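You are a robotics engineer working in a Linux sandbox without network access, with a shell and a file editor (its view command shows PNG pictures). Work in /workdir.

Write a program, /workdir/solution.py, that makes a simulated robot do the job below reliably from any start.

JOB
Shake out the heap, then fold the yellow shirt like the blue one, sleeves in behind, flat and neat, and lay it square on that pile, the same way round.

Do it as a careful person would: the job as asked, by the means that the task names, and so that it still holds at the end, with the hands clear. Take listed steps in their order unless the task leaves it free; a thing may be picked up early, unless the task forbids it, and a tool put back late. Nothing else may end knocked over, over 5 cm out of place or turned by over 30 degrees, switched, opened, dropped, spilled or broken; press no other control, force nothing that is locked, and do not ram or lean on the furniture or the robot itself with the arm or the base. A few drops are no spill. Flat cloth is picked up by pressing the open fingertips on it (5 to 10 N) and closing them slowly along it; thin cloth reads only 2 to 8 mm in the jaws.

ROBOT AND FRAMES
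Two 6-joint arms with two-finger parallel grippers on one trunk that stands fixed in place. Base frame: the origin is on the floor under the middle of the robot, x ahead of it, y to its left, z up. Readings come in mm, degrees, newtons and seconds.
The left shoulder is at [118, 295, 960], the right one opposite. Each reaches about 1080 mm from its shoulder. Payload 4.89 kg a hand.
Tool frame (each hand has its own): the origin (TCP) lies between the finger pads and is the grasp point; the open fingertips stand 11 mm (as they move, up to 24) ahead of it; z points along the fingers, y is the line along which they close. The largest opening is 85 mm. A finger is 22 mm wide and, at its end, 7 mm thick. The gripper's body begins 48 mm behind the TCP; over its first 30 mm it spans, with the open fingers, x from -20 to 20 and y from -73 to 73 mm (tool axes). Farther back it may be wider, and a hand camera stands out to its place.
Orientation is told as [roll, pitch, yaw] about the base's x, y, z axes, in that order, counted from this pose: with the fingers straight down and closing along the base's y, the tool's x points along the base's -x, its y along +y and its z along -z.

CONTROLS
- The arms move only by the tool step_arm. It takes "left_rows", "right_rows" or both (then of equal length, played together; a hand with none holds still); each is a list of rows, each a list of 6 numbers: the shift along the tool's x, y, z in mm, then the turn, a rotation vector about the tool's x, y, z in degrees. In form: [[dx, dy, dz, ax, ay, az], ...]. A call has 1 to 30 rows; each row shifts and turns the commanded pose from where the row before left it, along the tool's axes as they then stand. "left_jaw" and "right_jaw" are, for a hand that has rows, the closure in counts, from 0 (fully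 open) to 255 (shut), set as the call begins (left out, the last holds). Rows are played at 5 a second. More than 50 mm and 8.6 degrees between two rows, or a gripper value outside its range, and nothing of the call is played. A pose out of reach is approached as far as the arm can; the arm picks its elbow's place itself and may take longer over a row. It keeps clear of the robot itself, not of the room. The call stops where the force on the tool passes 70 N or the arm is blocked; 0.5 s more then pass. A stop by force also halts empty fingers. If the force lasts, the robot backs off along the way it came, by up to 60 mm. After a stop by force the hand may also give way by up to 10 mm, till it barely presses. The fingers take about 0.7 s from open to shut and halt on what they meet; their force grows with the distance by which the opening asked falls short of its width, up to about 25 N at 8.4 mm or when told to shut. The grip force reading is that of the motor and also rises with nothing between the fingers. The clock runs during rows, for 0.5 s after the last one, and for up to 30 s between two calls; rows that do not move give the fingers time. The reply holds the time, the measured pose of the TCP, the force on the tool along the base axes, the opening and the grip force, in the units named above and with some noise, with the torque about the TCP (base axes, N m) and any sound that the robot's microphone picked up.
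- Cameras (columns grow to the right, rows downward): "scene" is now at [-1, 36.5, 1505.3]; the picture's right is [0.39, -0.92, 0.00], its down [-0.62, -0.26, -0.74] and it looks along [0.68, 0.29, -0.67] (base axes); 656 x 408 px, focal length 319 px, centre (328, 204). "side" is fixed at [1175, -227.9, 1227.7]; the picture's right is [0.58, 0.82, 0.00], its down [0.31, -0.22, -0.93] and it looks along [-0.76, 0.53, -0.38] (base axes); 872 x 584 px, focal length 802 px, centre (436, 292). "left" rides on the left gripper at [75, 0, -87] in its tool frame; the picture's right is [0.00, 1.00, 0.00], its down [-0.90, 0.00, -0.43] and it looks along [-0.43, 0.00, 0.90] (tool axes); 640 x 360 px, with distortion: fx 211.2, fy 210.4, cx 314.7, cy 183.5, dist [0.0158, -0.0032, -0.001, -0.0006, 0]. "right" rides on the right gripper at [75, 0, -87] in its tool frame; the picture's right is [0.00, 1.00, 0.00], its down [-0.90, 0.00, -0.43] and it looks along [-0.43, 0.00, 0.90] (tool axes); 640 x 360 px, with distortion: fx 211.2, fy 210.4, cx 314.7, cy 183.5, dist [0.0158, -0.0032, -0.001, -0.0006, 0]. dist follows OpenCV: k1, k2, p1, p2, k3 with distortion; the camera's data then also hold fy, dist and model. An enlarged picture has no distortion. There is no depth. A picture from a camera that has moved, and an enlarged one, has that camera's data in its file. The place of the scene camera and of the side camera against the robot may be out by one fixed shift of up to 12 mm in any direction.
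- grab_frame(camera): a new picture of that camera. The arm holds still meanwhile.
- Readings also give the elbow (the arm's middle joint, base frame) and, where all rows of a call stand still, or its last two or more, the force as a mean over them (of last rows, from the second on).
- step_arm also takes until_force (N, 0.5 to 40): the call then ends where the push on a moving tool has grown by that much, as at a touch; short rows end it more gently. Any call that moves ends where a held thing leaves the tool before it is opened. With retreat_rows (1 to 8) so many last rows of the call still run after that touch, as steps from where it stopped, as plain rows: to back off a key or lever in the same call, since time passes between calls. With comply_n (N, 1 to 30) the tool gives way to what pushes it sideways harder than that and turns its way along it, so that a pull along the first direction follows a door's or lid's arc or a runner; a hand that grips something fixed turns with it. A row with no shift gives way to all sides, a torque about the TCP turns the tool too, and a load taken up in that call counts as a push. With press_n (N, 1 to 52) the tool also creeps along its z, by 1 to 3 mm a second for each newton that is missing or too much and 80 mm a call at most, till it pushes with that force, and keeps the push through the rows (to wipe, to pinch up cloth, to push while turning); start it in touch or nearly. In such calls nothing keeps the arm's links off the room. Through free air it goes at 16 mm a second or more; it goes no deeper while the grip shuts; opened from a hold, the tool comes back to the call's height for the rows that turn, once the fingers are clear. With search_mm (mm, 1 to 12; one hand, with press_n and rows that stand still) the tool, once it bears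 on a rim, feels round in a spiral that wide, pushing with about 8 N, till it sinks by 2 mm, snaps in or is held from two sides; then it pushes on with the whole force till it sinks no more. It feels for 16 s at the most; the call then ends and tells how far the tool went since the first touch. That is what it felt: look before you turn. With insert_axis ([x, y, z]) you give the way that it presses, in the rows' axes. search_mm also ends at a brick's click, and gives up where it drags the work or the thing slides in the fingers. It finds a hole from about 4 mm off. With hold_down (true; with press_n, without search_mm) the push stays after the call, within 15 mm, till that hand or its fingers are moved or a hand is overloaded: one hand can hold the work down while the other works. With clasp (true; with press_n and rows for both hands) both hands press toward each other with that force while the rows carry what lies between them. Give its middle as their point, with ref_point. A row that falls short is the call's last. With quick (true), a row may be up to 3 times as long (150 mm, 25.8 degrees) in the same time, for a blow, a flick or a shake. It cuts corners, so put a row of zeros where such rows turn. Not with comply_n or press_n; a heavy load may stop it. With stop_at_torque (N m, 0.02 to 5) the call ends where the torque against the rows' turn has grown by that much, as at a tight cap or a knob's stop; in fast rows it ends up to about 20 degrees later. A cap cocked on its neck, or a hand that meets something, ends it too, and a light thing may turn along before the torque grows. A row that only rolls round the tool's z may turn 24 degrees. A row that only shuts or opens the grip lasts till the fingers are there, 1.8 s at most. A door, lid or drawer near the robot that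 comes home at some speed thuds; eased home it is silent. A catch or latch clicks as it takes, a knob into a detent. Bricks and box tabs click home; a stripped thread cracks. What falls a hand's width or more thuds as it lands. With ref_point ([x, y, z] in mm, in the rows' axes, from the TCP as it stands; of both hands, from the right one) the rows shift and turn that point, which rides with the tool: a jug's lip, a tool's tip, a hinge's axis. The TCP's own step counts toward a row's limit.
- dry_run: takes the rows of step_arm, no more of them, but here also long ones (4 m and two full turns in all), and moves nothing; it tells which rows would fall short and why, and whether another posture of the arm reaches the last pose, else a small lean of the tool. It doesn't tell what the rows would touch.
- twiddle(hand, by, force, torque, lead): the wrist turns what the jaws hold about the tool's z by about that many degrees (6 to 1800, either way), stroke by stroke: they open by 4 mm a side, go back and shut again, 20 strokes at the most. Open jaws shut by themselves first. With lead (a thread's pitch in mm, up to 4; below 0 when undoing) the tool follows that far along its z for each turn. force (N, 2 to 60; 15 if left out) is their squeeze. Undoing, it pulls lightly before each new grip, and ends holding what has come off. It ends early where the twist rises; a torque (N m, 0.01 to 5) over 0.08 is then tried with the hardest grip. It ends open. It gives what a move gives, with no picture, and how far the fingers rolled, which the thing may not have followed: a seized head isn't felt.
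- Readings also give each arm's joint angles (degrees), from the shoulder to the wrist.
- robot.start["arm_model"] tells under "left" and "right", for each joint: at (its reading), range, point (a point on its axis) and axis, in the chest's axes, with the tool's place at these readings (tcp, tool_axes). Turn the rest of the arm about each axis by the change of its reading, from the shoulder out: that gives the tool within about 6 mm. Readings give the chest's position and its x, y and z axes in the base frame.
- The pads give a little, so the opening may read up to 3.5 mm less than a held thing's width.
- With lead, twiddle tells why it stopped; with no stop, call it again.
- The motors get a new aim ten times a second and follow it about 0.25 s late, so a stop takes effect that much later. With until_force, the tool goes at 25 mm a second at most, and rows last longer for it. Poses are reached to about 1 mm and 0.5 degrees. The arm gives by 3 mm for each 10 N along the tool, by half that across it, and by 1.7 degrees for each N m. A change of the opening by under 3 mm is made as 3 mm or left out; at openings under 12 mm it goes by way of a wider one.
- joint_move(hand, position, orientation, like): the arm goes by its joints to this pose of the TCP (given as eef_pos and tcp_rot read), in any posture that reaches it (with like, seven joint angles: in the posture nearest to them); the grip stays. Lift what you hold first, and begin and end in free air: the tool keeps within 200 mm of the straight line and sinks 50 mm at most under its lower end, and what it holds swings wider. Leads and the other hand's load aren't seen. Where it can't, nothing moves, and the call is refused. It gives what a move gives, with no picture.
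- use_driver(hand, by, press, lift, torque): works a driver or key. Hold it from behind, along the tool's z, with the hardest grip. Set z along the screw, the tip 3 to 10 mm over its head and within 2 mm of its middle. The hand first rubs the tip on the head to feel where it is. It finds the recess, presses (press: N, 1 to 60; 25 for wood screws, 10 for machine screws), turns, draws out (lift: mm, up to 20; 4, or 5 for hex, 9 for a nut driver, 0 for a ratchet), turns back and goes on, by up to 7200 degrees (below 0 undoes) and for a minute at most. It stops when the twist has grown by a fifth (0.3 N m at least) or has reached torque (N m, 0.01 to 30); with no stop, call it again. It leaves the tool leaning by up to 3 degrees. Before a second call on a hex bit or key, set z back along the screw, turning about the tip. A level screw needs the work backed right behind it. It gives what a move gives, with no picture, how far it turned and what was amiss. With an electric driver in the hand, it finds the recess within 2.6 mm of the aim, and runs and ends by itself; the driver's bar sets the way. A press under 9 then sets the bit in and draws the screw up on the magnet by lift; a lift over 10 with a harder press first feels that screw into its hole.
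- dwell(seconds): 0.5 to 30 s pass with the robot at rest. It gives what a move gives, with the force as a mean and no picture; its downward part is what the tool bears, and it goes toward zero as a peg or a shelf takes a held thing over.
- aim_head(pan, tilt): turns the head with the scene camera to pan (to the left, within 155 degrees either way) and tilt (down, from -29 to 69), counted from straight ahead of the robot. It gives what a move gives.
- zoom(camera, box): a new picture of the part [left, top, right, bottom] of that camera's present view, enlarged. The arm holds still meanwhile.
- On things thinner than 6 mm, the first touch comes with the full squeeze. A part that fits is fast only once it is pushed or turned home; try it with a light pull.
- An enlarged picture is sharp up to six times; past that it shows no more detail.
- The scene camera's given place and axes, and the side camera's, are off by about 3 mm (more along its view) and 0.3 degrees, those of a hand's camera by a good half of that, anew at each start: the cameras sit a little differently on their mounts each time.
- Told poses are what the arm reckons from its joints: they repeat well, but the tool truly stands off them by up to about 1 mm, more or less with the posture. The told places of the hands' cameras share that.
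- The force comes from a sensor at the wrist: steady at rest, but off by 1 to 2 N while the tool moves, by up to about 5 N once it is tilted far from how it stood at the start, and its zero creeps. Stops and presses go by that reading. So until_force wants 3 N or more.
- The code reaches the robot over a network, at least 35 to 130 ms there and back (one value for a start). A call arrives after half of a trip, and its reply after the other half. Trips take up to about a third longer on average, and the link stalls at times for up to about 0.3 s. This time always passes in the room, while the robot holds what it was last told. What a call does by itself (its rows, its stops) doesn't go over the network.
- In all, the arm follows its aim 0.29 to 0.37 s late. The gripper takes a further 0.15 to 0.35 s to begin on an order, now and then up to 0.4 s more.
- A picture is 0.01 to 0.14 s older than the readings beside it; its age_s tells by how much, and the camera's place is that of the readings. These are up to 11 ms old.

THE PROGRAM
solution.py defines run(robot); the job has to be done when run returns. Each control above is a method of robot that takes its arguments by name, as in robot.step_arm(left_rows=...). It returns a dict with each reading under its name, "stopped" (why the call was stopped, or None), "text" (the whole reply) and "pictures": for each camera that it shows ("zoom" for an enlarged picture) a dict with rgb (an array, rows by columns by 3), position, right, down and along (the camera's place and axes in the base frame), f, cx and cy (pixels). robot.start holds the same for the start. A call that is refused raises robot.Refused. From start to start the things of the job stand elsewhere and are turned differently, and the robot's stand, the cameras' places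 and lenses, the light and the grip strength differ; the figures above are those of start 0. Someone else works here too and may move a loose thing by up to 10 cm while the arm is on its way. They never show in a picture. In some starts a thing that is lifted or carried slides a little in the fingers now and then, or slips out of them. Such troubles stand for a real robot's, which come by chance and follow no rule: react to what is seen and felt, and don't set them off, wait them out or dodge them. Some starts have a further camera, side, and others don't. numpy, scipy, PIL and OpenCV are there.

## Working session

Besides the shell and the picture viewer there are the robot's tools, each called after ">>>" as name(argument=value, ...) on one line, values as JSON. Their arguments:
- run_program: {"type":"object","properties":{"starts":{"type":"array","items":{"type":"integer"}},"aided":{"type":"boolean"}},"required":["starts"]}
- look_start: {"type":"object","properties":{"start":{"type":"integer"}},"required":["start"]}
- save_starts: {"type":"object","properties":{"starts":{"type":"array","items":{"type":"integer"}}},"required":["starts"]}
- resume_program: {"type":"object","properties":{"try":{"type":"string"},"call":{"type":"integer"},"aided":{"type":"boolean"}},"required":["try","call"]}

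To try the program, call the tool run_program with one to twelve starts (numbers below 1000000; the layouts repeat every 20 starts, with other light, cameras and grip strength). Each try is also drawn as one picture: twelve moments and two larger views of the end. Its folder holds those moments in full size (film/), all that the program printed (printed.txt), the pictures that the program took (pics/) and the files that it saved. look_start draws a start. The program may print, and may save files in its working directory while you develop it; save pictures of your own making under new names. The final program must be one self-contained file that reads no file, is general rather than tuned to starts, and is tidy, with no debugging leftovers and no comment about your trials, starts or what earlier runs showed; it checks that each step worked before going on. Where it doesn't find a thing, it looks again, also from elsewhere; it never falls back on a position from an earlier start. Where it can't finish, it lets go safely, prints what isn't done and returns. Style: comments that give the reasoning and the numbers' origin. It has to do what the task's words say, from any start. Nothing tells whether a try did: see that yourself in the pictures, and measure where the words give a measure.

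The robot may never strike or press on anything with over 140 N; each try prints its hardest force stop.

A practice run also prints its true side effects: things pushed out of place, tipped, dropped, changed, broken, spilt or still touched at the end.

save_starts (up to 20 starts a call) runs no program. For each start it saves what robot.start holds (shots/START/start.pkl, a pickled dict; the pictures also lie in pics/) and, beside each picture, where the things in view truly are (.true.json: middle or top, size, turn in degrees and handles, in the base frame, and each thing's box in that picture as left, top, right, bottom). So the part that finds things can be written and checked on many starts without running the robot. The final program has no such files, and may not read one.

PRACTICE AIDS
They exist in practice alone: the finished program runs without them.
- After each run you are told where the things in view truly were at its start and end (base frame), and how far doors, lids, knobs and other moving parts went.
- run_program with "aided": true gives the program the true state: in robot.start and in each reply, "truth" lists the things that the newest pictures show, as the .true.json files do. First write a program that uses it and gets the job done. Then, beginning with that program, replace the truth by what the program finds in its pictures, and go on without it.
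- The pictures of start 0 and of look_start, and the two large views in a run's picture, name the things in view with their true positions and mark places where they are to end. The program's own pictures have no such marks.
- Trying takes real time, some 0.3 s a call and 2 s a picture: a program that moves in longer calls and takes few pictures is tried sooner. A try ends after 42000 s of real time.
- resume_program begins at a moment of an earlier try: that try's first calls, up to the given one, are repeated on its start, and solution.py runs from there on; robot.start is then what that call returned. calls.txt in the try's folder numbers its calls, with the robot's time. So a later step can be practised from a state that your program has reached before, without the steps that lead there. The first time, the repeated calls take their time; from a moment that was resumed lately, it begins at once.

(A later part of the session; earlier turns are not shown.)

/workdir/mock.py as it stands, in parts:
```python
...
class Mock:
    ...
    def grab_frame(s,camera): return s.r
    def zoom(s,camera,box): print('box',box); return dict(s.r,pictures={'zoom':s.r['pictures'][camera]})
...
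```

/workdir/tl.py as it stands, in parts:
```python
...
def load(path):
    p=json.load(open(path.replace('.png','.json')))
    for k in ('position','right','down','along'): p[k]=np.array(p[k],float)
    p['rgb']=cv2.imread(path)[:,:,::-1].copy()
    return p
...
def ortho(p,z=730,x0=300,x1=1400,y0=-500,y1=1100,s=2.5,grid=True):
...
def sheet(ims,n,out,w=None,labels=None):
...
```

>>> run_program(starts=[0,1,2,3,4,5,6,8,9,11,12,13], aided=true)

```text
start 0: the program ran to its end; ended at 58 s after 34 calls; force stops 0; side effects: none; picture: runs/004_start0/film.png
truly, at the start (base frame, mm): yellow shirt middle [749.0, 329.0, 753.0], its own corners (two of the hem, then the upper outer ends) [[662.0, 290.0, 732.0], [659.0, 359.0, 733.0], [748.0, 403.0, 743.0], [812.0, 296.0, 735.0]], the middle of its top edge [771.0, 384.0, 732.0], 20% lying open; folded blue shirt middle [675.0, -61.0, 768.0], turned -80.0 degrees; folded white shirt middle [668.0, -57.0, 743.0], turned -82.0 degrees
truly, at the end (base frame, mm): yellow shirt middle [807.0, 329.0, 736.0], its own corners (two of the hem, then the upper outer ends) [[756.0, 6.0, 748.0], [769.0, 655.0, 734.0], [803.0, 494.0, 731.0], [824.0, 169.0, 731.0]], the middle of its top edge [769.0, 327.0, 732.0], 62% lying open; folded blue shirt middle [675.0, -61.0, 768.0], turned -80.0 degrees; folded white shirt middle [668.0, -57.0, 743.0], turned -82.0 degrees; china cabinet right door middle [401.0, -608.0, 1127.0], turned to 0.0 degrees (shut 0.0, open 100.0)
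truly, parts that move: china cabinet right door turns from 0 (shut) to 100 (open) degrees: 0 at the start, 0 to 0 on the way, 0 at the end
laid 0 236 264

start 1: the program ran to its end; ended at 43 s after 24 calls; force stops 0; side effects: child top is still touched; picture: runs/004_start1/film.png
truly, at the start (base frame, mm): yellow shirt middle [694.0, 342.0, 754.0], its own corners (two of the hem, then the upper outer ends) [[681.0, 246.0, 735.0], [606.0, 428.0, 733.0], [670.0, 385.0, 738.0], [749.0, 348.0, 733.0]], the middle of its top edge [628.0, 318.0, 731.0], 20% lying open; folded blue shirt middle [657.0, -83.0, 768.0], turned -97.0 degrees; folded white shirt middle [652.0, -87.0, 743.0], turned -100.0 degrees
truly, at the end (base frame, mm): yellow shirt middle [1024.0, 291.0, 1091.0], its own corners (two of the hem, then the upper outer ends) [[1009.0, -62.0, 1170.0], [1022.0, 651.0, 1181.0], [1023.0, 452.0, 1026.0], [1027.0, 127.0, 1040.0]], the middle of its top edge [1018.0, 287.0, 989.0], 17% lying open
truly, parts that move: china cabinet right door turns from 0 (shut) to 100 (open) degrees: 0 at the start, 0 to 0 on the way, 0 at the end
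{h:[a[h] for a in st] for h in HANDS},**k)
           ~~~~~~~~~~^^^^^^^^^^^^^^^^^^^^^^^^^^^^^^^^^^^^^^^^^^^
  File "solution.py", line 190, in move
    return self.play(tracks, jaws, **options)
           ~~~~~~~~~^^^^^^^^^^^^^^^^^^^^^^^^^
  File "solution.py", line 141, in play
    raise Setback(f"the {hand} arm would have met the table")
<run_path>.Setback: the left arm would have met the table

start 2: the program ran to its end; ended at 52 s after 30 calls; force stops 0; side effects: none; picture: runs/004_start2/film.png
truly, at the start (base frame, mm): yellow shirt middle [694.0, 342.0, 754.0], its own corners (two of the hem, then the upper outer ends) [[681.0, 246.0, 735.0], [606.0, 428.0, 733.0], [670.0, 385.0, 738.0], [749.0, 348.0, 733.0]], the middle of its top edge [628.0, 318.0, 731.0], 20% lying open; folded blue shirt middle [760.0, -40.0, 768.0], turned -74.0 degrees; folded white shirt middle [754.0, -33.0, 743.0], turned -77.0 degrees
truly, at the end (base frame, mm): yellow shirt middle [766.0, 368.0, 736.0], its own corners (two of the hem, then the upper outer ends) [[708.0, 62.0, 734.0], [726.0, 699.0, 736.0], [741.0, 530.0, 731.0], [744.0, 207.0, 732.0]], the middle of its top edge [697.0, 368.0, 736.0], 63% lying open; folded blue shirt middle [745.0, -57.0, 768.0], turned -43.0 degrees; china cabinet right door middle [351.0, -608.0, 1127.0], turned to 0.0 degrees (shut 0.0, open 100.0); folded white shirt middle [753.0, -33.0, 743.0], turned -76.0 degrees
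truly, parts that move: china cabinet right door turns from 0 (shut) to 100 (open) degrees: 0 at the start, 0 to 0 on the way, 0 at the end
laid 0 210 262

start 3: the program ran to its end; ended at 57 s after 35 calls; force stops 0; side effects: none; picture: runs/004_start3/film.png
truly, at the start (base frame, mm): yellow shirt middle [756.0, 347.0, 754.0], its own corners (two of the hem, then the upper outer ends) [[769.0, 444.0, 735.0], [844.0, 262.0, 733.0], [781.0, 305.0, 738.0], [701.0, 342.0, 733.0]], the middle of its top edge [822.0, 371.0, 731.0], 20% lying open; folded blue shirt middle [700.0, -51.0, 768.0], turned -69.0 degrees; folded white shirt middle [694.0, -46.0, 743.0], turned -72.0 degrees
truly, at the end (base frame, mm): yellow shirt middle [821.0, 354.0, 740.0], its own corners (two of the hem, then the upper outer ends) [[797.0, 3.0, 736.0], [726.0, 673.0, 737.0], [807.0, 505.0, 731.0], [800.0, 195.0, 731.0]], the middle of its top edge [779.0, 351.0, 732.0], 46% lying open; folded blue shirt middle [700.0, -51.0, 768.0], turned -69.0 degrees; folded white shirt middle [694.0, -46.0, 743.0], turned -72.0 degrees; china cabinet right door middle [401.0, -608.0, 1127.0], turned to 0.0 degrees (shut 0.0, open 100.0)
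truly, parts that move: china cabinet right door turns from 0 (shut) to 100 (open) degrees: 0 at the start, 0 to 0 on the way, 0 at the end
laid 0 164 292

start 4: the program ran to its end; ended at 49 s after 30 calls; force stops 0; side effects: none; picture: runs/004_start4/film.png
truly, at the start (base frame, mm): yellow shirt middle [756.0, 297.0, 754.0], its own corners (two of the hem, then the upper outer ends) [[769.0, 394.0, 735.0], [844.0, 212.0, 733.0], [781.0, 255.0, 738.0], [701.0, 292.0, 733.0]], the middle of its top edge [822.0, 321.0, 731.0], 20% lying open; folded blue shirt middle [710.0, -138.0, 768.0], turned -83.0 degrees; folded white shirt middle [703.0, -138.0, 743.0], turned -86.0 degrees
truly, at the end (base frame, mm): yellow shirt middle [843.0, 287.0, 743.0], its own corners (two of the hem, then the upper outer ends) [[767.0, -13.0, 739.0], [781.0, 582.0, 731.0], [892.0, 436.0, 732.0], [858.0, 146.0, 731.0]], the middle of its top edge [851.0, 301.0, 732.0], 34% lying open; folded blue shirt middle [710.0, -138.0, 768.0], turned -83.0 degrees; folded white shirt middle [703.0, -138.0, 743.0], turned -86.0 degrees
laid 0 128 106

start 5: the program ran to its end; ended at 54 s after 29 calls; force stops 0; side effects: none; picture: runs/004_start5/film.png
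truly, at the start (base frame, mm): yellow shirt middle [644.0, 292.0, 754.0], its own corners (two of the hem, then the upper outer ends) [[631.0, 196.0, 735.0], [556.0, 378.0, 733.0], [620.0, 335.0, 738.0], [699.0, 298.0, 733.0]], the middle of its top edge [578.0, 268.0, 731.0], 20% lying open; folded blue shirt middle [692.0, -93.0, 768.0], turned -76.0 degrees; folded white shirt middle [685.0, -86.0, 743.0], turned -78.0 degrees
truly, at the end (base frame, mm): yellow shirt middle [802.0, 291.0, 739.0], its own corners (two of the hem, then the upper outer ends) [[740.0, 18.0, 792.0], [783.0, 621.0, 741.0], [763.0, 451.0, 732.0], [785.0, 133.0, 733.0]], the middle of its top edge [731.0, 287.0, 740.0], 49% lying open; folded blue shirt middle [692.0, -93.0, 768.0], turned -76.0 degrees; folded white shirt middle [685.0, -86.0, 743.0], turned -78.0 degrees
laid 0 165 315

start 6: the program ran to its end; ended at 49 s after 30 calls; force stops 0; side effects: child pile was pushed out of place; picture: runs/004_start6/film.png
truly, at the start (base frame, mm): yellow shirt middle [706.0, 347.0, 754.0], its own corners (two of the hem, then the upper outer ends) [[719.0, 444.0, 735.0], [794.0, 262.0, 733.0], [731.0, 305.0, 738.0], [651.0, 342.0, 733.0]], the middle of its top edge [772.0, 371.0, 731.0], 20% lying open; folded blue shirt middle [758.0, -88.0, 768.0], turned -101.0 degrees; folded white shirt middle [752.0, -91.0, 743.0], turned -104.0 degrees
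truly, at the end (base frame, mm): yellow shirt middle [774.0, 318.0, 742.0], its own corners (two of the hem, then the upper outer ends) [[681.0, 13.0, 742.0], [710.0, 632.0, 731.0], [798.0, 474.0, 731.0], [757.0, 166.0, 731.0]], the middle of its top edge [747.0, 327.0, 732.0], 39% lying open; folded blue shirt middle [712.0, -105.0, 768.0], turned -76.0 degrees; folded white shirt middle [728.0, -152.0, 743.0], turned -78.0 degrees; china cabinet right door middle [351.0, -608.0, 1127.0], turned to 0.0 degrees (shut 0.0, open 100.0)
truly, parts that move: china cabinet right door turns from 0 (shut) to 100 (open) degrees: 0 at the start, 0 to 0 on the way, 0 at the end
laid 0 130 98

start 8: the program ran to its end; ended at 50 s after 29 calls; force stops 0; side effects: none; picture: runs/004_start8/film.png
truly, at the start (base frame, mm): yellow shirt middle [644.0, 292.0, 754.0], its own corners (two of the hem, then the upper outer ends) [[631.0, 196.0, 735.0], [556.0, 378.0, 733.0], [620.0, 335.0, 738.0], [699.0, 298.0, 733.0]], the middle of its top edge [578.0, 268.0, 731.0], 20% lying open; folded blue shirt middle [584.0, -126.0, 768.0], turned -81.0 degrees; folded white shirt middle [577.0, -123.0, 743.0], turned -83.0 degrees
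truly, at the end (base frame, mm): yellow shirt middle [552.0, 280.0, 735.0], its own corners (two of the hem, then the upper outer ends) [[641.0, 93.0, 733.0], [689.0, 603.0, 738.0], [524.0, 437.0, 732.0], [523.0, 127.0, 733.0]], the middle of its top edge [457.0, 282.0, 736.0], 55% lying open; folded blue shirt middle [584.0, -126.0, 768.0], turned -81.0 degrees; folded white shirt middle [577.0, -123.0, 743.0], turned -83.0 degrees
laid 0 202 304

start 9: the program ran to its end; ended at 52 s after 29 calls; force stops 0; side effects: none; picture: runs/004_start9/film.png
truly, at the start (base frame, mm): yellow shirt middle [751.0, 361.0, 753.0], its own corners (two of the hem, then the upper outer ends) [[838.0, 400.0, 732.0], [841.0, 331.0, 733.0], [752.0, 287.0, 743.0], [688.0, 394.0, 735.0]], the middle of its top edge [729.0, 306.0, 732.0], 20% lying open
truly, at the end (base frame, mm): yellow shirt middle [834.0, 317.0, 738.0], its own corners (two of the hem, then the upper outer ends) [[769.0, 17.0, 735.0], [809.0, 641.0, 736.0], [817.0, 479.0, 739.0], [823.0, 159.0, 740.0]], the middle of its top edge [771.0, 318.0, 736.0], 53% lying open; china cabinet right door middle [401.0, -608.0, 1127.0], turned to 0.0 degrees (shut 0.0, open 100.0); folded blue shirt middle [809.0, -83.0, 768.0], turned -84.0 degrees
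truly, parts that move: china cabinet right door turns from 0 (shut) to 100 (open) degrees: 0 at the start, 0 to 0 on the way, 0 at the end
laid 0 196 270

start 11: the program ran to its end; ended at 54 s after 30 calls; force stops 0; side effects: child top is still touched; picture: runs/004_start11/film.png
truly, at the start (base frame, mm): yellow shirt middle [814.0, -187.0, 754.0], its own corners (two of the hem, then the upper outer ends) [[716.0, -180.0, 735.0], [894.0, -94.0, 733.0], [855.0, -160.0, 739.0], [822.0, -241.0, 733.0]], the middle of its top edge [786.0, -123.0, 731.0], 20% lying open; china cabinet left door middle [675.0, -708.0, 1127.0], turned to 0.0 degrees (shut 0.0, open 100.0); china cabinet right door middle [251.0, -708.0, 1127.0], turned to 0.0 degrees (shut 0.0, open 100.0); coffee cup middle [546.0, -783.0, 825.0], turned -177.0 degrees; folded blue shirt middle [539.0, -173.0, 768.0], turned -104.0 degrees; folded white shirt middle [531.0, -177.0, 743.0], turned -107.0 degrees; coffee cup middle [681.0, -783.0, 825.0], turned -177.0 degrees
truly, at the end (base frame, mm): yellow shirt middle [554.0, -51.0, 822.0], its own corners (two of the hem, then the upper outer ends) [[649.0, 252.0, 736.0], [460.0, -230.0, 1009.0], [478.0, -162.0, 893.0], [624.0, 26.0, 731.0]], the middle of its top edge [516.0, -72.0, 765.0], 41% lying open; folded blue shirt middle [539.0, -173.0, 768.0], turned -104.0 degrees; folded white shirt middle [531.0, -177.0, 743.0], turned -107.0 degrees
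truly, parts that move: china cabinet left door turns from 0 (shut) to 100 (open) degrees: 0 at the start, 0 to 0 on the way, 0 at the end; china cabinet right door turns from 0 (shut) to 100 (open) degrees: 0 at the start, 0 to 0 on the way, 0 at the end
laid 0 209 219

start 12: the program ran to its end; ended at 48 s after 30 calls; force stops 0; side effects: none; picture: runs/004_start12/film.png
truly, at the start (base frame, mm): yellow shirt middle [651.0, 311.0, 753.0], its own corners (two of the hem, then the upper outer ends) [[738.0, 350.0, 732.0], [741.0, 281.0, 733.0], [652.0, 237.0, 743.0], [588.0, 344.0, 735.0]], the middle of its top edge [629.0, 256.0, 732.0], 20% lying open; folded blue shirt middle [661.0, -80.0, 768.0], turned -70.0 degrees; folded white shirt middle [655.0, -75.0, 743.0], turned -73.0 degrees
truly, at the end (base frame, mm): yellow shirt middle [694.0, 322.0, 739.0], its own corners (two of the hem, then the upper outer ends) [[646.0, -6.0, 783.0], [706.0, 630.0, 733.0], [666.0, 487.0, 733.0], [660.0, 162.0, 733.0]], the middle of its top edge [618.0, 325.0, 736.0], 58% lying open; folded blue shirt middle [658.0, -84.0, 768.0], turned -56.0 degrees; folded white shirt middle [655.0, -75.0, 743.0], turned -72.0 degrees
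laid 0 209 256

start 13: the program ran to its end; ended at 50 s after 29 calls; force stops 0; side effects: none; picture: runs/004_start13/film.png
truly, at the start (base frame, mm): yellow shirt middle [699.0, 329.0, 753.0], its own corners (two of the hem, then the upper outer ends) [[612.0, 290.0, 732.0], [609.0, 359.0, 733.0], [698.0, 403.0, 743.0], [762.0, 296.0, 735.0]], the middle of its top edge [721.0, 384.0, 732.0], 20% lying open; folded blue shirt middle [754.0, -59.0, 768.0], turned -94.0 degrees; folded white shirt middle [750.0, -64.0, 743.0], turned -97.0 degrees
truly, at the end (base frame, mm): yellow shirt middle [783.0, 332.0, 736.0], its own corners (two of the hem, then the upper outer ends) [[720.0, 21.0, 735.0], [752.0, 625.0, 733.0], [783.0, 495.0, 731.0], [782.0, 169.0, 731.0]], the middle of its top edge [739.0, 332.0, 732.0], 60% lying open; folded blue shirt middle [733.0, -61.0, 768.0], turned -92.0 degrees; folded white shirt middle [737.0, -74.0, 743.0], turned -97.0 degrees; china cabinet right door middle [351.0, -608.0, 1127.0], turned to 0.0 degrees (shut 0.0, open 100.0)
truly, parts that move: china cabinet right door turns from 0 (shut) to 100 (open) degrees: 0 at the start, 0 to 0 on the way, 0 at the end
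laid 0 232 260
```

```bash
cd /workdir; for i in 0 1 2 3 4 5 6 8 9 11 12 13; do echo "== $i" $(grep -E "^(var|TIP|L |area)" runs/004_start$i/log.txt | tr '\n' ';') $(grep -o 'real=[0-9]*' runs/004_start$i/log.txt | tail -1); done; python3 -c "
from tl import *
for nm,L in (('a',(0,1,2,3,4,5)),('b',(6,8,9,11,12,13))):
  ims=[];lab=[]
  for i in L:
    fs=sorted(glob.glob(f'runs/004_start{i}/pics/*zoom.png'))[-4:]
    ims+=[cv2.imread(f) for f in fs]; lab+=[i]*4
  sheet(ims,4,f'v/{nm}.jpg',w=400,labels=lab)"
```

```text
== 0 var 1 1 1;TIP [748.7, 52.6, 1247.4] 52.06;L 338.53;TIP [722.8, 182.6, 914.7] 42.07;TIP [721.1, 121.1, 909.8] 42.64;L 673.01;area 81704 red 0;area 78896 red 0; real=3152
== 1 var 1 0 0;TIP [754.7, 26.2, 1221.6] 37.15;L 367.61;TIP [654.7, 85.1, 878.8] 29.95;L 703.64;area 70724 red 0;area 75636 red 0; real=2495
== 2 var 1 0 1;TIP [748.4, 30.4, 1195.5] 37.1;L 391.82;TIP [690.2, 82.7, 876.3] 51.91;L 704.92;area 72588 red 0;area 73576 red 0; real=3112
== 3 var 0 0 2;TIP [669.0, 77.4, 1218.8] 30.5;L 363.6;TIP [606.8, 42.1, 879.2] 52.43;TIP [651.0, 53.0, 872.6] 52.01;L 710.65;area 56932 red 0;area 57180 red 0; real=3077
== 4 var 1 0 2;TIP [664.1, 105.9, 1220.2] 45.1;L 363.77;TIP [677.9, 82.1, 874.4] 52.4;L 707.09;area 44052 red 0;area 40508 red 0; real=2774
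== 5 var 0 1 2;TIP [779.1, 67.7, 1252.0] 37.47;L 339.23;TIP [659.5, 119.8, 899.4] 50.54;L 683.94;area 77868 red 0;area 75484 red 0; real=3194
== 6 var 0 0 1;TIP [659.1, 78.3, 1221.4] 27.18;L 361.87;TIP [682.1, 73.7, 874.9] 28.39;L 706.55;area 40660 red 0;area 39156 red 0; real=2905
== 8 var 1 1 2;TIP [739.9, 33.0, 1225.2] 36.7;L 361.23;TIP [689.9, 93.3, 901.8] 31.23;L 679.57;area 45168 red 0;area 64808 red 0; real=2935
== 9 var 1 1 2;TIP [759.4, 48.9, 1208.4] 43.39;L 378.96;TIP [681.5, 128.2, 873.5] 52.03;L 709.4;area 64592 red 76;area 74692 red 0; real=3079
== 11 var 1 1 2;TIP [736.9, 66.9, 1200.7] 34.44;L 382.94;TIP [680.8, 171.8, 895.2] 29.84;L 692.81;area 74900 red 0;area 77060 red 0; real=2980
== 12 var 0 0 1;TIP [756.0, 50.2, 1226.4] 49.4;L 360.58;TIP [656.5, 126.0, 888.3] 23.47;L 695.47;area 74288 red 0;area 71428 red 0; real=2636
== 13 var 1 1 2;TIP [707.8, 48.4, 1267.2] 41.35;L 315.48;TIP [760.2, 55.2, 885.2] 59.95;L 700.4;area 74420 red 0;area 74456 red 0; real=2926
```

View /workdir/v/a.jpg

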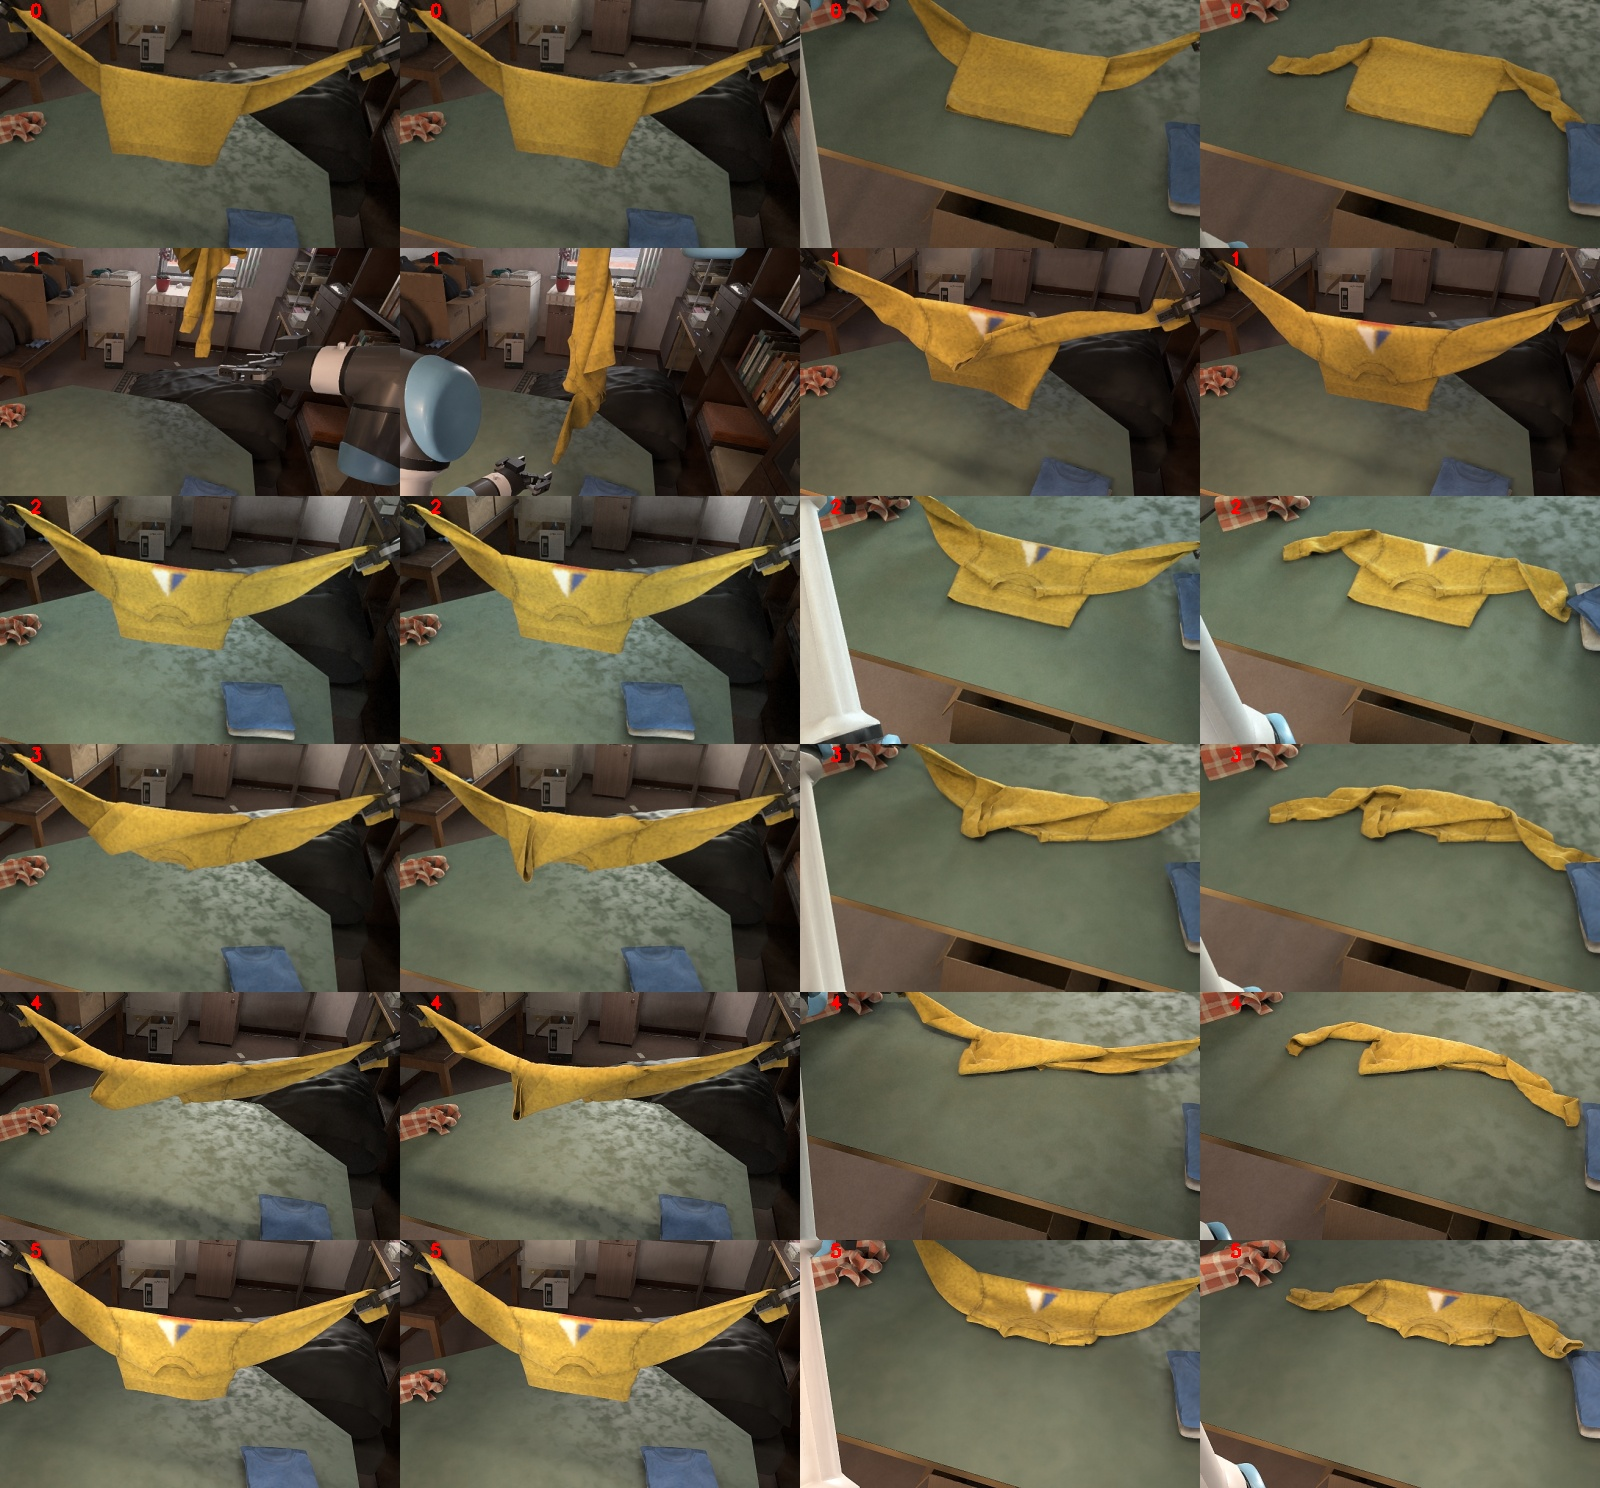

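View /workdir/v/b.jpg

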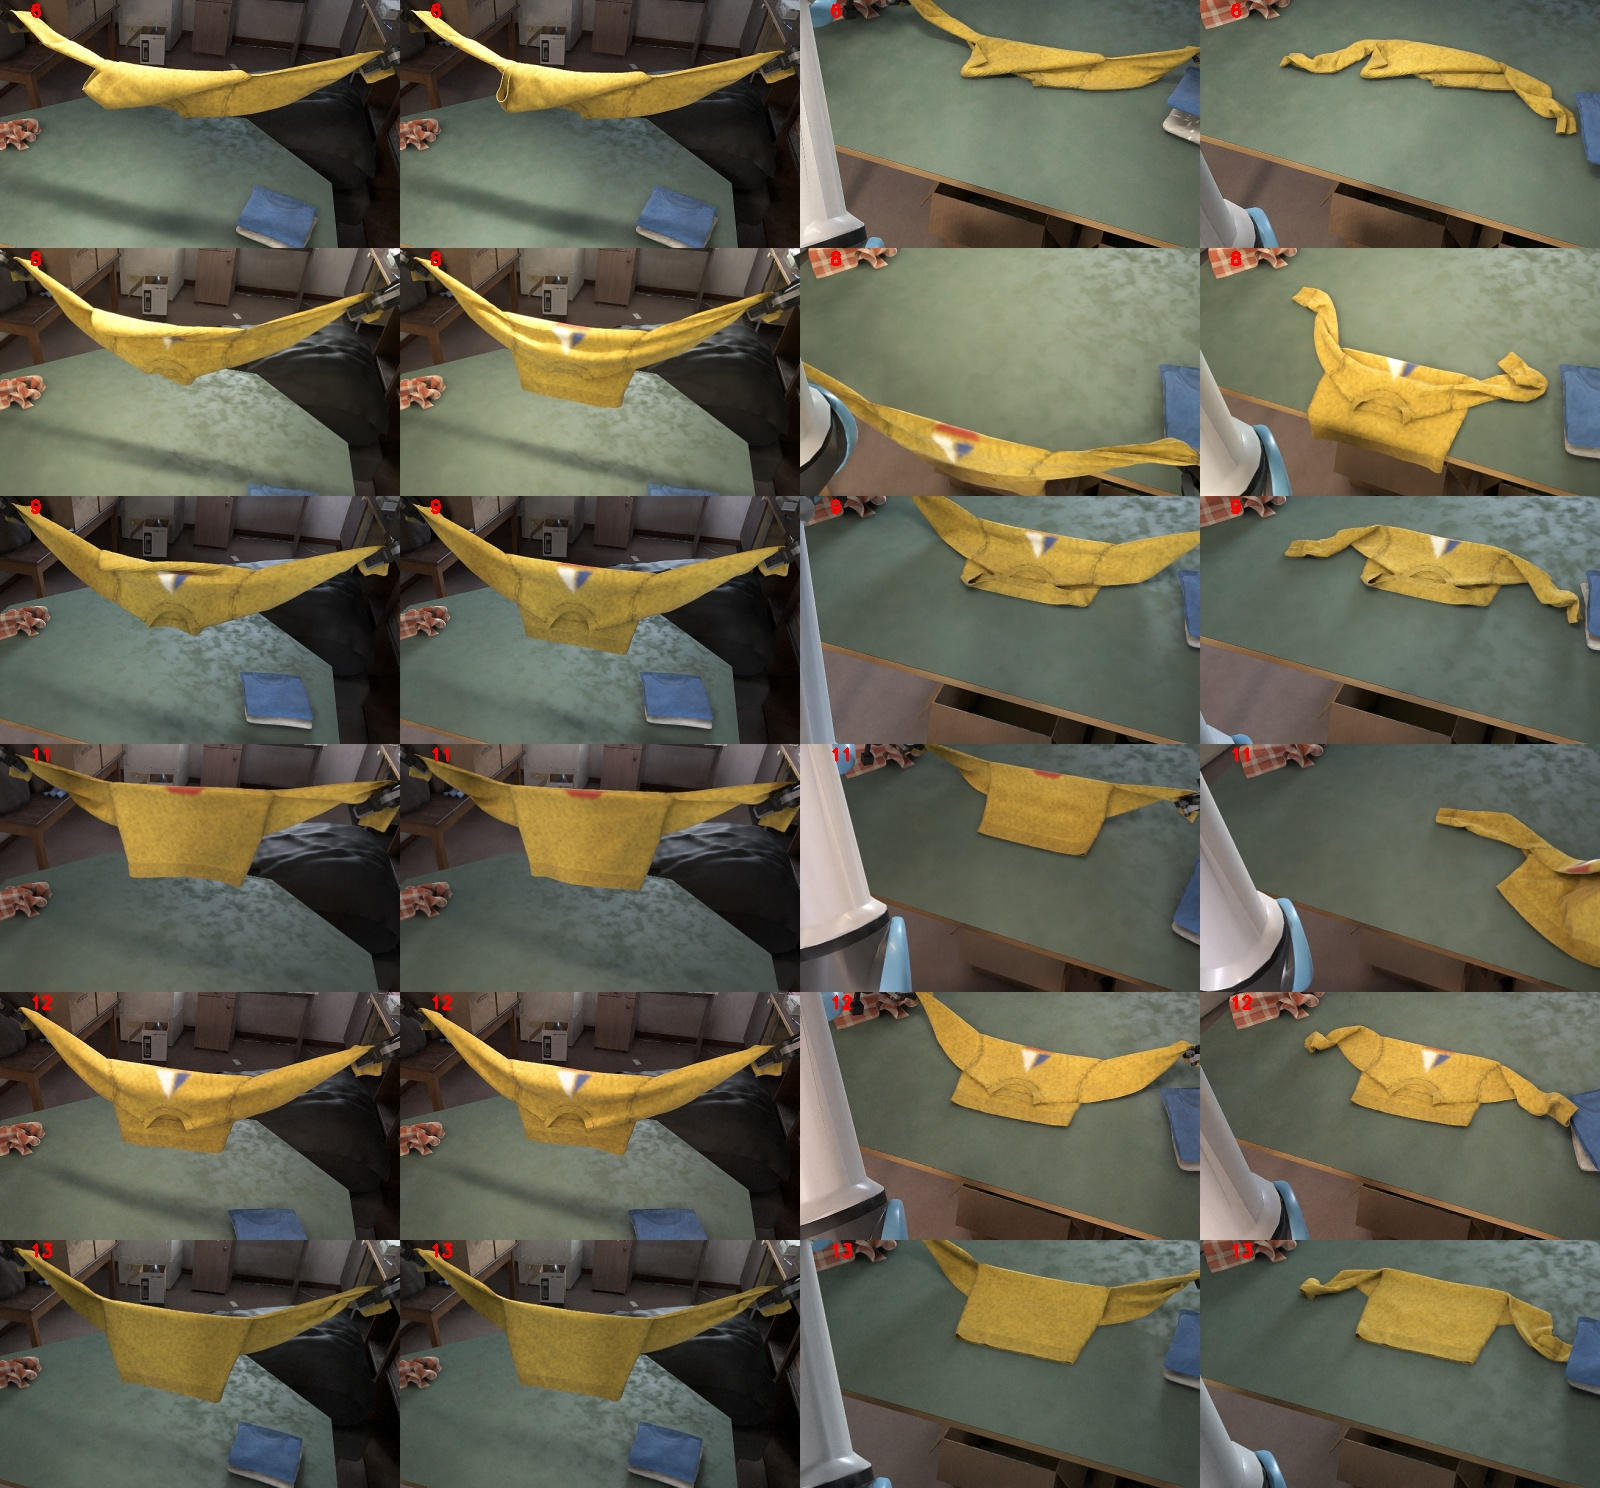

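```bash
cd /workdir
grep step_arm runs/004_start1/log.txt | tail -3 | cut -c1-260; grep -E "step_arm|TEXT" runs/004_start8/log.txt | tail -7 | cut -c1-330; grep -h TEXT runs/004_*/log.txt | cut -c1-200 | sort | uniq -c | sort -rn | head -8; for i in 0 13 2; do grep truth runs/004_start$i/log.txt | tail -1 | grep -o "top_z': [0-9]*"; done
python3 -c "
from tl import *
ims=[]
for i,k in ((2,-2),(0,-2),(12,-2),(13,-1)):
    f=sorted(glob.glob(f'runs/004_start{i}/pics/*zoom.png'))[k]; ims.append(ortho(load(f),734,560,1000,-50,750,.9))
sheet(ims,2,'v/a.jpg')"
cat > solution.py <<'EOF'
import time
def run(robot):
    a=time.time()
    for i in range(8): robot.grab_frame(camera='scene')
    print(round(a)%10000, round(time.time())%10000, robot.start['clock'], list(robot.start['pictures']))
EOF
```

```text
#20 step_arm 8 {'quick': True} t=36.2 real=2221 | l [679.5, 550.7, 1239.7] [0.0, -45.1, -35.1] F[-2.3, -0.7, -1.0] w2.4 | r [680.1, -152.0, 1239.4] [-0.2, -45.1, 50.1] F[0.2, 0.7, -2.6] w2.4 
#22 step_arm 14 {'quick': True} t=40.0 real=2374 | l [678.8, 550.6, 1239.5] [0.0, -45.1, -35.0] F[-2.6, -0.7, -1.2] w2.4 | r [679.9, -152.3, 1239.8] [-0.2, -45.0, 50.2] F[0.0, 0.0, -2.5] w2.4 
#24 step_arm 11 {'quick': True} t=43.2 real=2495 | l [1019.2, 652.0, 1193.2] [-1.1, -81.6, -33.6] F[-4.8, -0.1, -1.4] w2.4 | r [1023.6, -50.6, 1191.8] [0.6, -81.9, 49.4] F[-0.2, 0.6, -3.8] w2.4 
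#19 step_arm 1 {'left_jaw': 255} t=32.5 real=2034 | l [692.7, 92.1, 911.5] [-0.9, -72.0, -20.9] F[1.2, 0.9, -4.6] w2.4 
#20 step_arm 8 {'quick': True} t=35.7 real=2202 | l [678.7, 539.7, 1239.9] [0.0, -45.2, -34.8] F[2.0, 0.3, -3.1] w2.4 | r [680.3, -139.4, 1240.1] [-0.1, -44.7, 50.0] F[1.3, 2.8, 0.4] w2.0 
#22 step_arm 14 {'quick': True} t=39.2 real=2364 | l [679.0, 539.7, 1240.0] [0.0, -44.9, -34.8] F[1.8, 0.6, -3.1] w2.4 | r [680.5, -139.2, 1240.1] [-0.1, -44.7, 50.0] F[1.0, 3.2, 0.0] w2.0 
#24 step_arm 16 {'quick': True} t=42.2 real=2489 | l [360.4, 618.7, 902.6] [0.1, -44.9, -34.8] F[1.4, 0.5, -2.8] w2.4 | r [361.5, -59.5, 932.6] [0.5, -75.9, 49.5] F[2.2, 5.5, -0.2] w2.0 
#26 step_arm 10 {} t=45.9 real=2728 | l [701.6, 566.7, 789.1] [0.0, -45.0, -34.8] F[1.7, 0.8, -3.2] w2.4 | r [702.3, -5.2, 789.8] [-0.1, -45.1, 50.1] F[0.8, 2.7, 0.6] w2.0 
#27 step_arm 1 {'left_jaw': 75, 'right_jaw': 75} t=48.7 real=2869 | l [701.8, 565.6, 789.0] [0.1, -44.9, -34.8] F[2.1, 0.9, -3.0] w60.3 | r [702.3, -5.1, 789.8] [-0.1, -45.1, 50.1] F[1.0, 2.4, 1.0] w60.3 
#28 step_arm 4 {'quick': True} t=50.2 real=2932 | l [470.3, 721.2, 1079.3] [0.0, -0.7, 0.1] F[0.2, -0.1, -0.3] w60.3 | r [470.2, -200.5, 1049.6] [0.2, -0.8, 30.2] F[0.1, 0.5, -0.5] w60.3 
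top_z': 762
top_z': 762
top_z': 759
```

View /workdir/v/a.jpg

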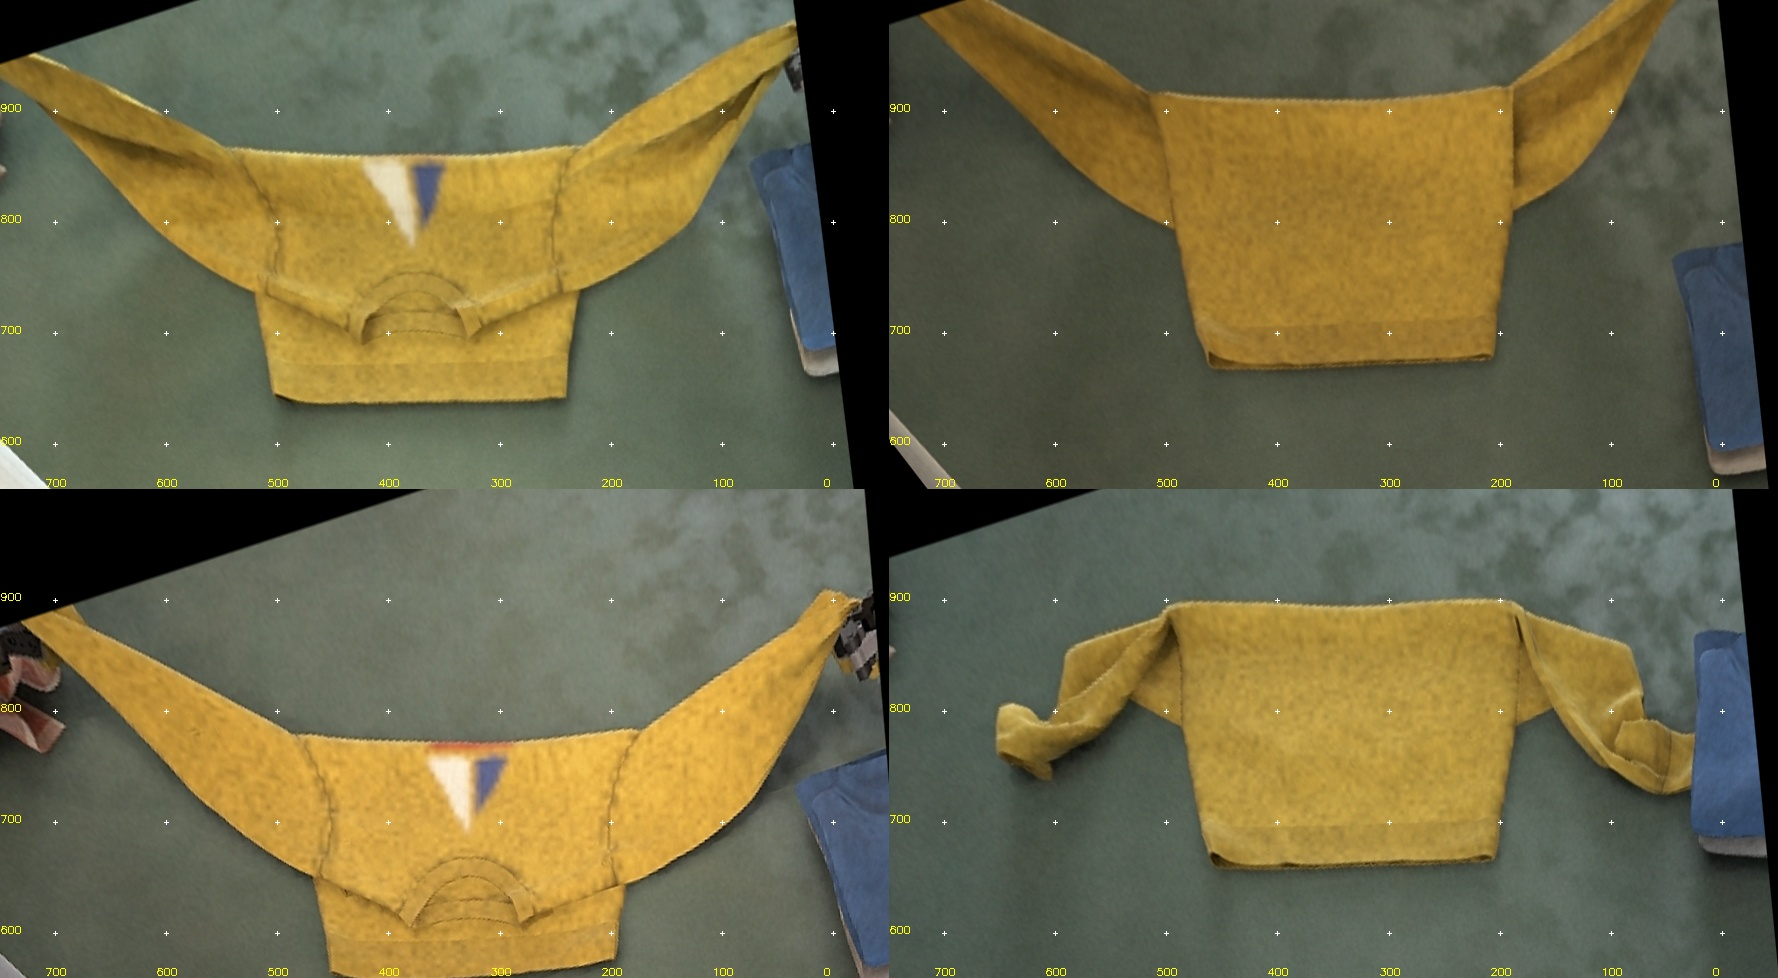

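>>> resume_program(try="004_start0", call=2)

```text
start 0: the program ran to its end; ended at 4 s after 8 calls; force stops 0; side effects: none; picture: runs/005_start0/film.png
truly, at the start (base frame, mm): yellow shirt middle [749.0, 329.0, 753.0], its own corners (two of the hem, then the upper outer ends) [[662.0, 290.0, 732.0], [659.0, 359.0, 733.0], [748.0, 403.0, 743.0], [812.0, 296.0, 735.0]], the middle of its top edge [771.0, 384.0, 732.0], 20% lying open; folded blue shirt middle [675.0, -61.0, 768.0], turned -80.0 degrees; folded white shirt middle [668.0, -57.0, 743.0], turned -82.0 degrees
truly, at the end (base frame, mm): yellow shirt middle [749.0, 329.0, 753.0], its own corners (two of the hem, then the upper outer ends) [[662.0, 290.0, 732.0], [659.0, 359.0, 733.0], [748.0, 403.0, 743.0], [812.0, 296.0, 735.0]], the middle of its top edge [771.0, 384.0, 732.0], 20% lying open; folded blue shirt middle [675.0, -61.0, 768.0], turned -80.0 degrees; folded white shirt middle [668.0, -57.0, 743.0], turned -82.0 degrees; china cabinet right door middle [401.0, -608.0, 1127.0], turned to 0.0 degrees (shut 0.0, open 100.0)
truly, parts that move: china cabinet right door turns from 0 (shut) to 100 (open) degrees: 0 at the start, 0 to 0 on the way, 0 at the end
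2047 2057 3.2 []
```

>>> resume_program(try="004_start9", call=2)

```text
start 9: the program ran to its end; ended at 3 s after 8 calls; force stops 0; side effects: none; picture: runs/006_start9/film.png
truly, at the start (base frame, mm): yellow shirt middle [751.0, 361.0, 753.0], its own corners (two of the hem, then the upper outer ends) [[838.0, 400.0, 732.0], [841.0, 331.0, 733.0], [752.0, 287.0, 743.0], [688.0, 394.0, 735.0]], the middle of its top edge [729.0, 306.0, 732.0], 20% lying open
truly, at the end (base frame, mm): yellow shirt middle [751.0, 361.0, 753.0], its own corners (two of the hem, then the upper outer ends) [[838.0, 400.0, 732.0], [841.0, 331.0, 733.0], [752.0, 287.0, 743.0], [688.0, 394.0, 735.0]], the middle of its top edge [729.0, 306.0, 732.0], 20% lying open; china cabinet right door middle [401.0, -608.0, 1127.0], turned to 0.0 degrees (shut 0.0, open 100.0)
truly, parts that move: china cabinet right door turns from 0 (shut) to 100 (open) degrees: 0 at the start, 0 to 0 on the way, 0 at the end
2127 2136 2.5 []
```

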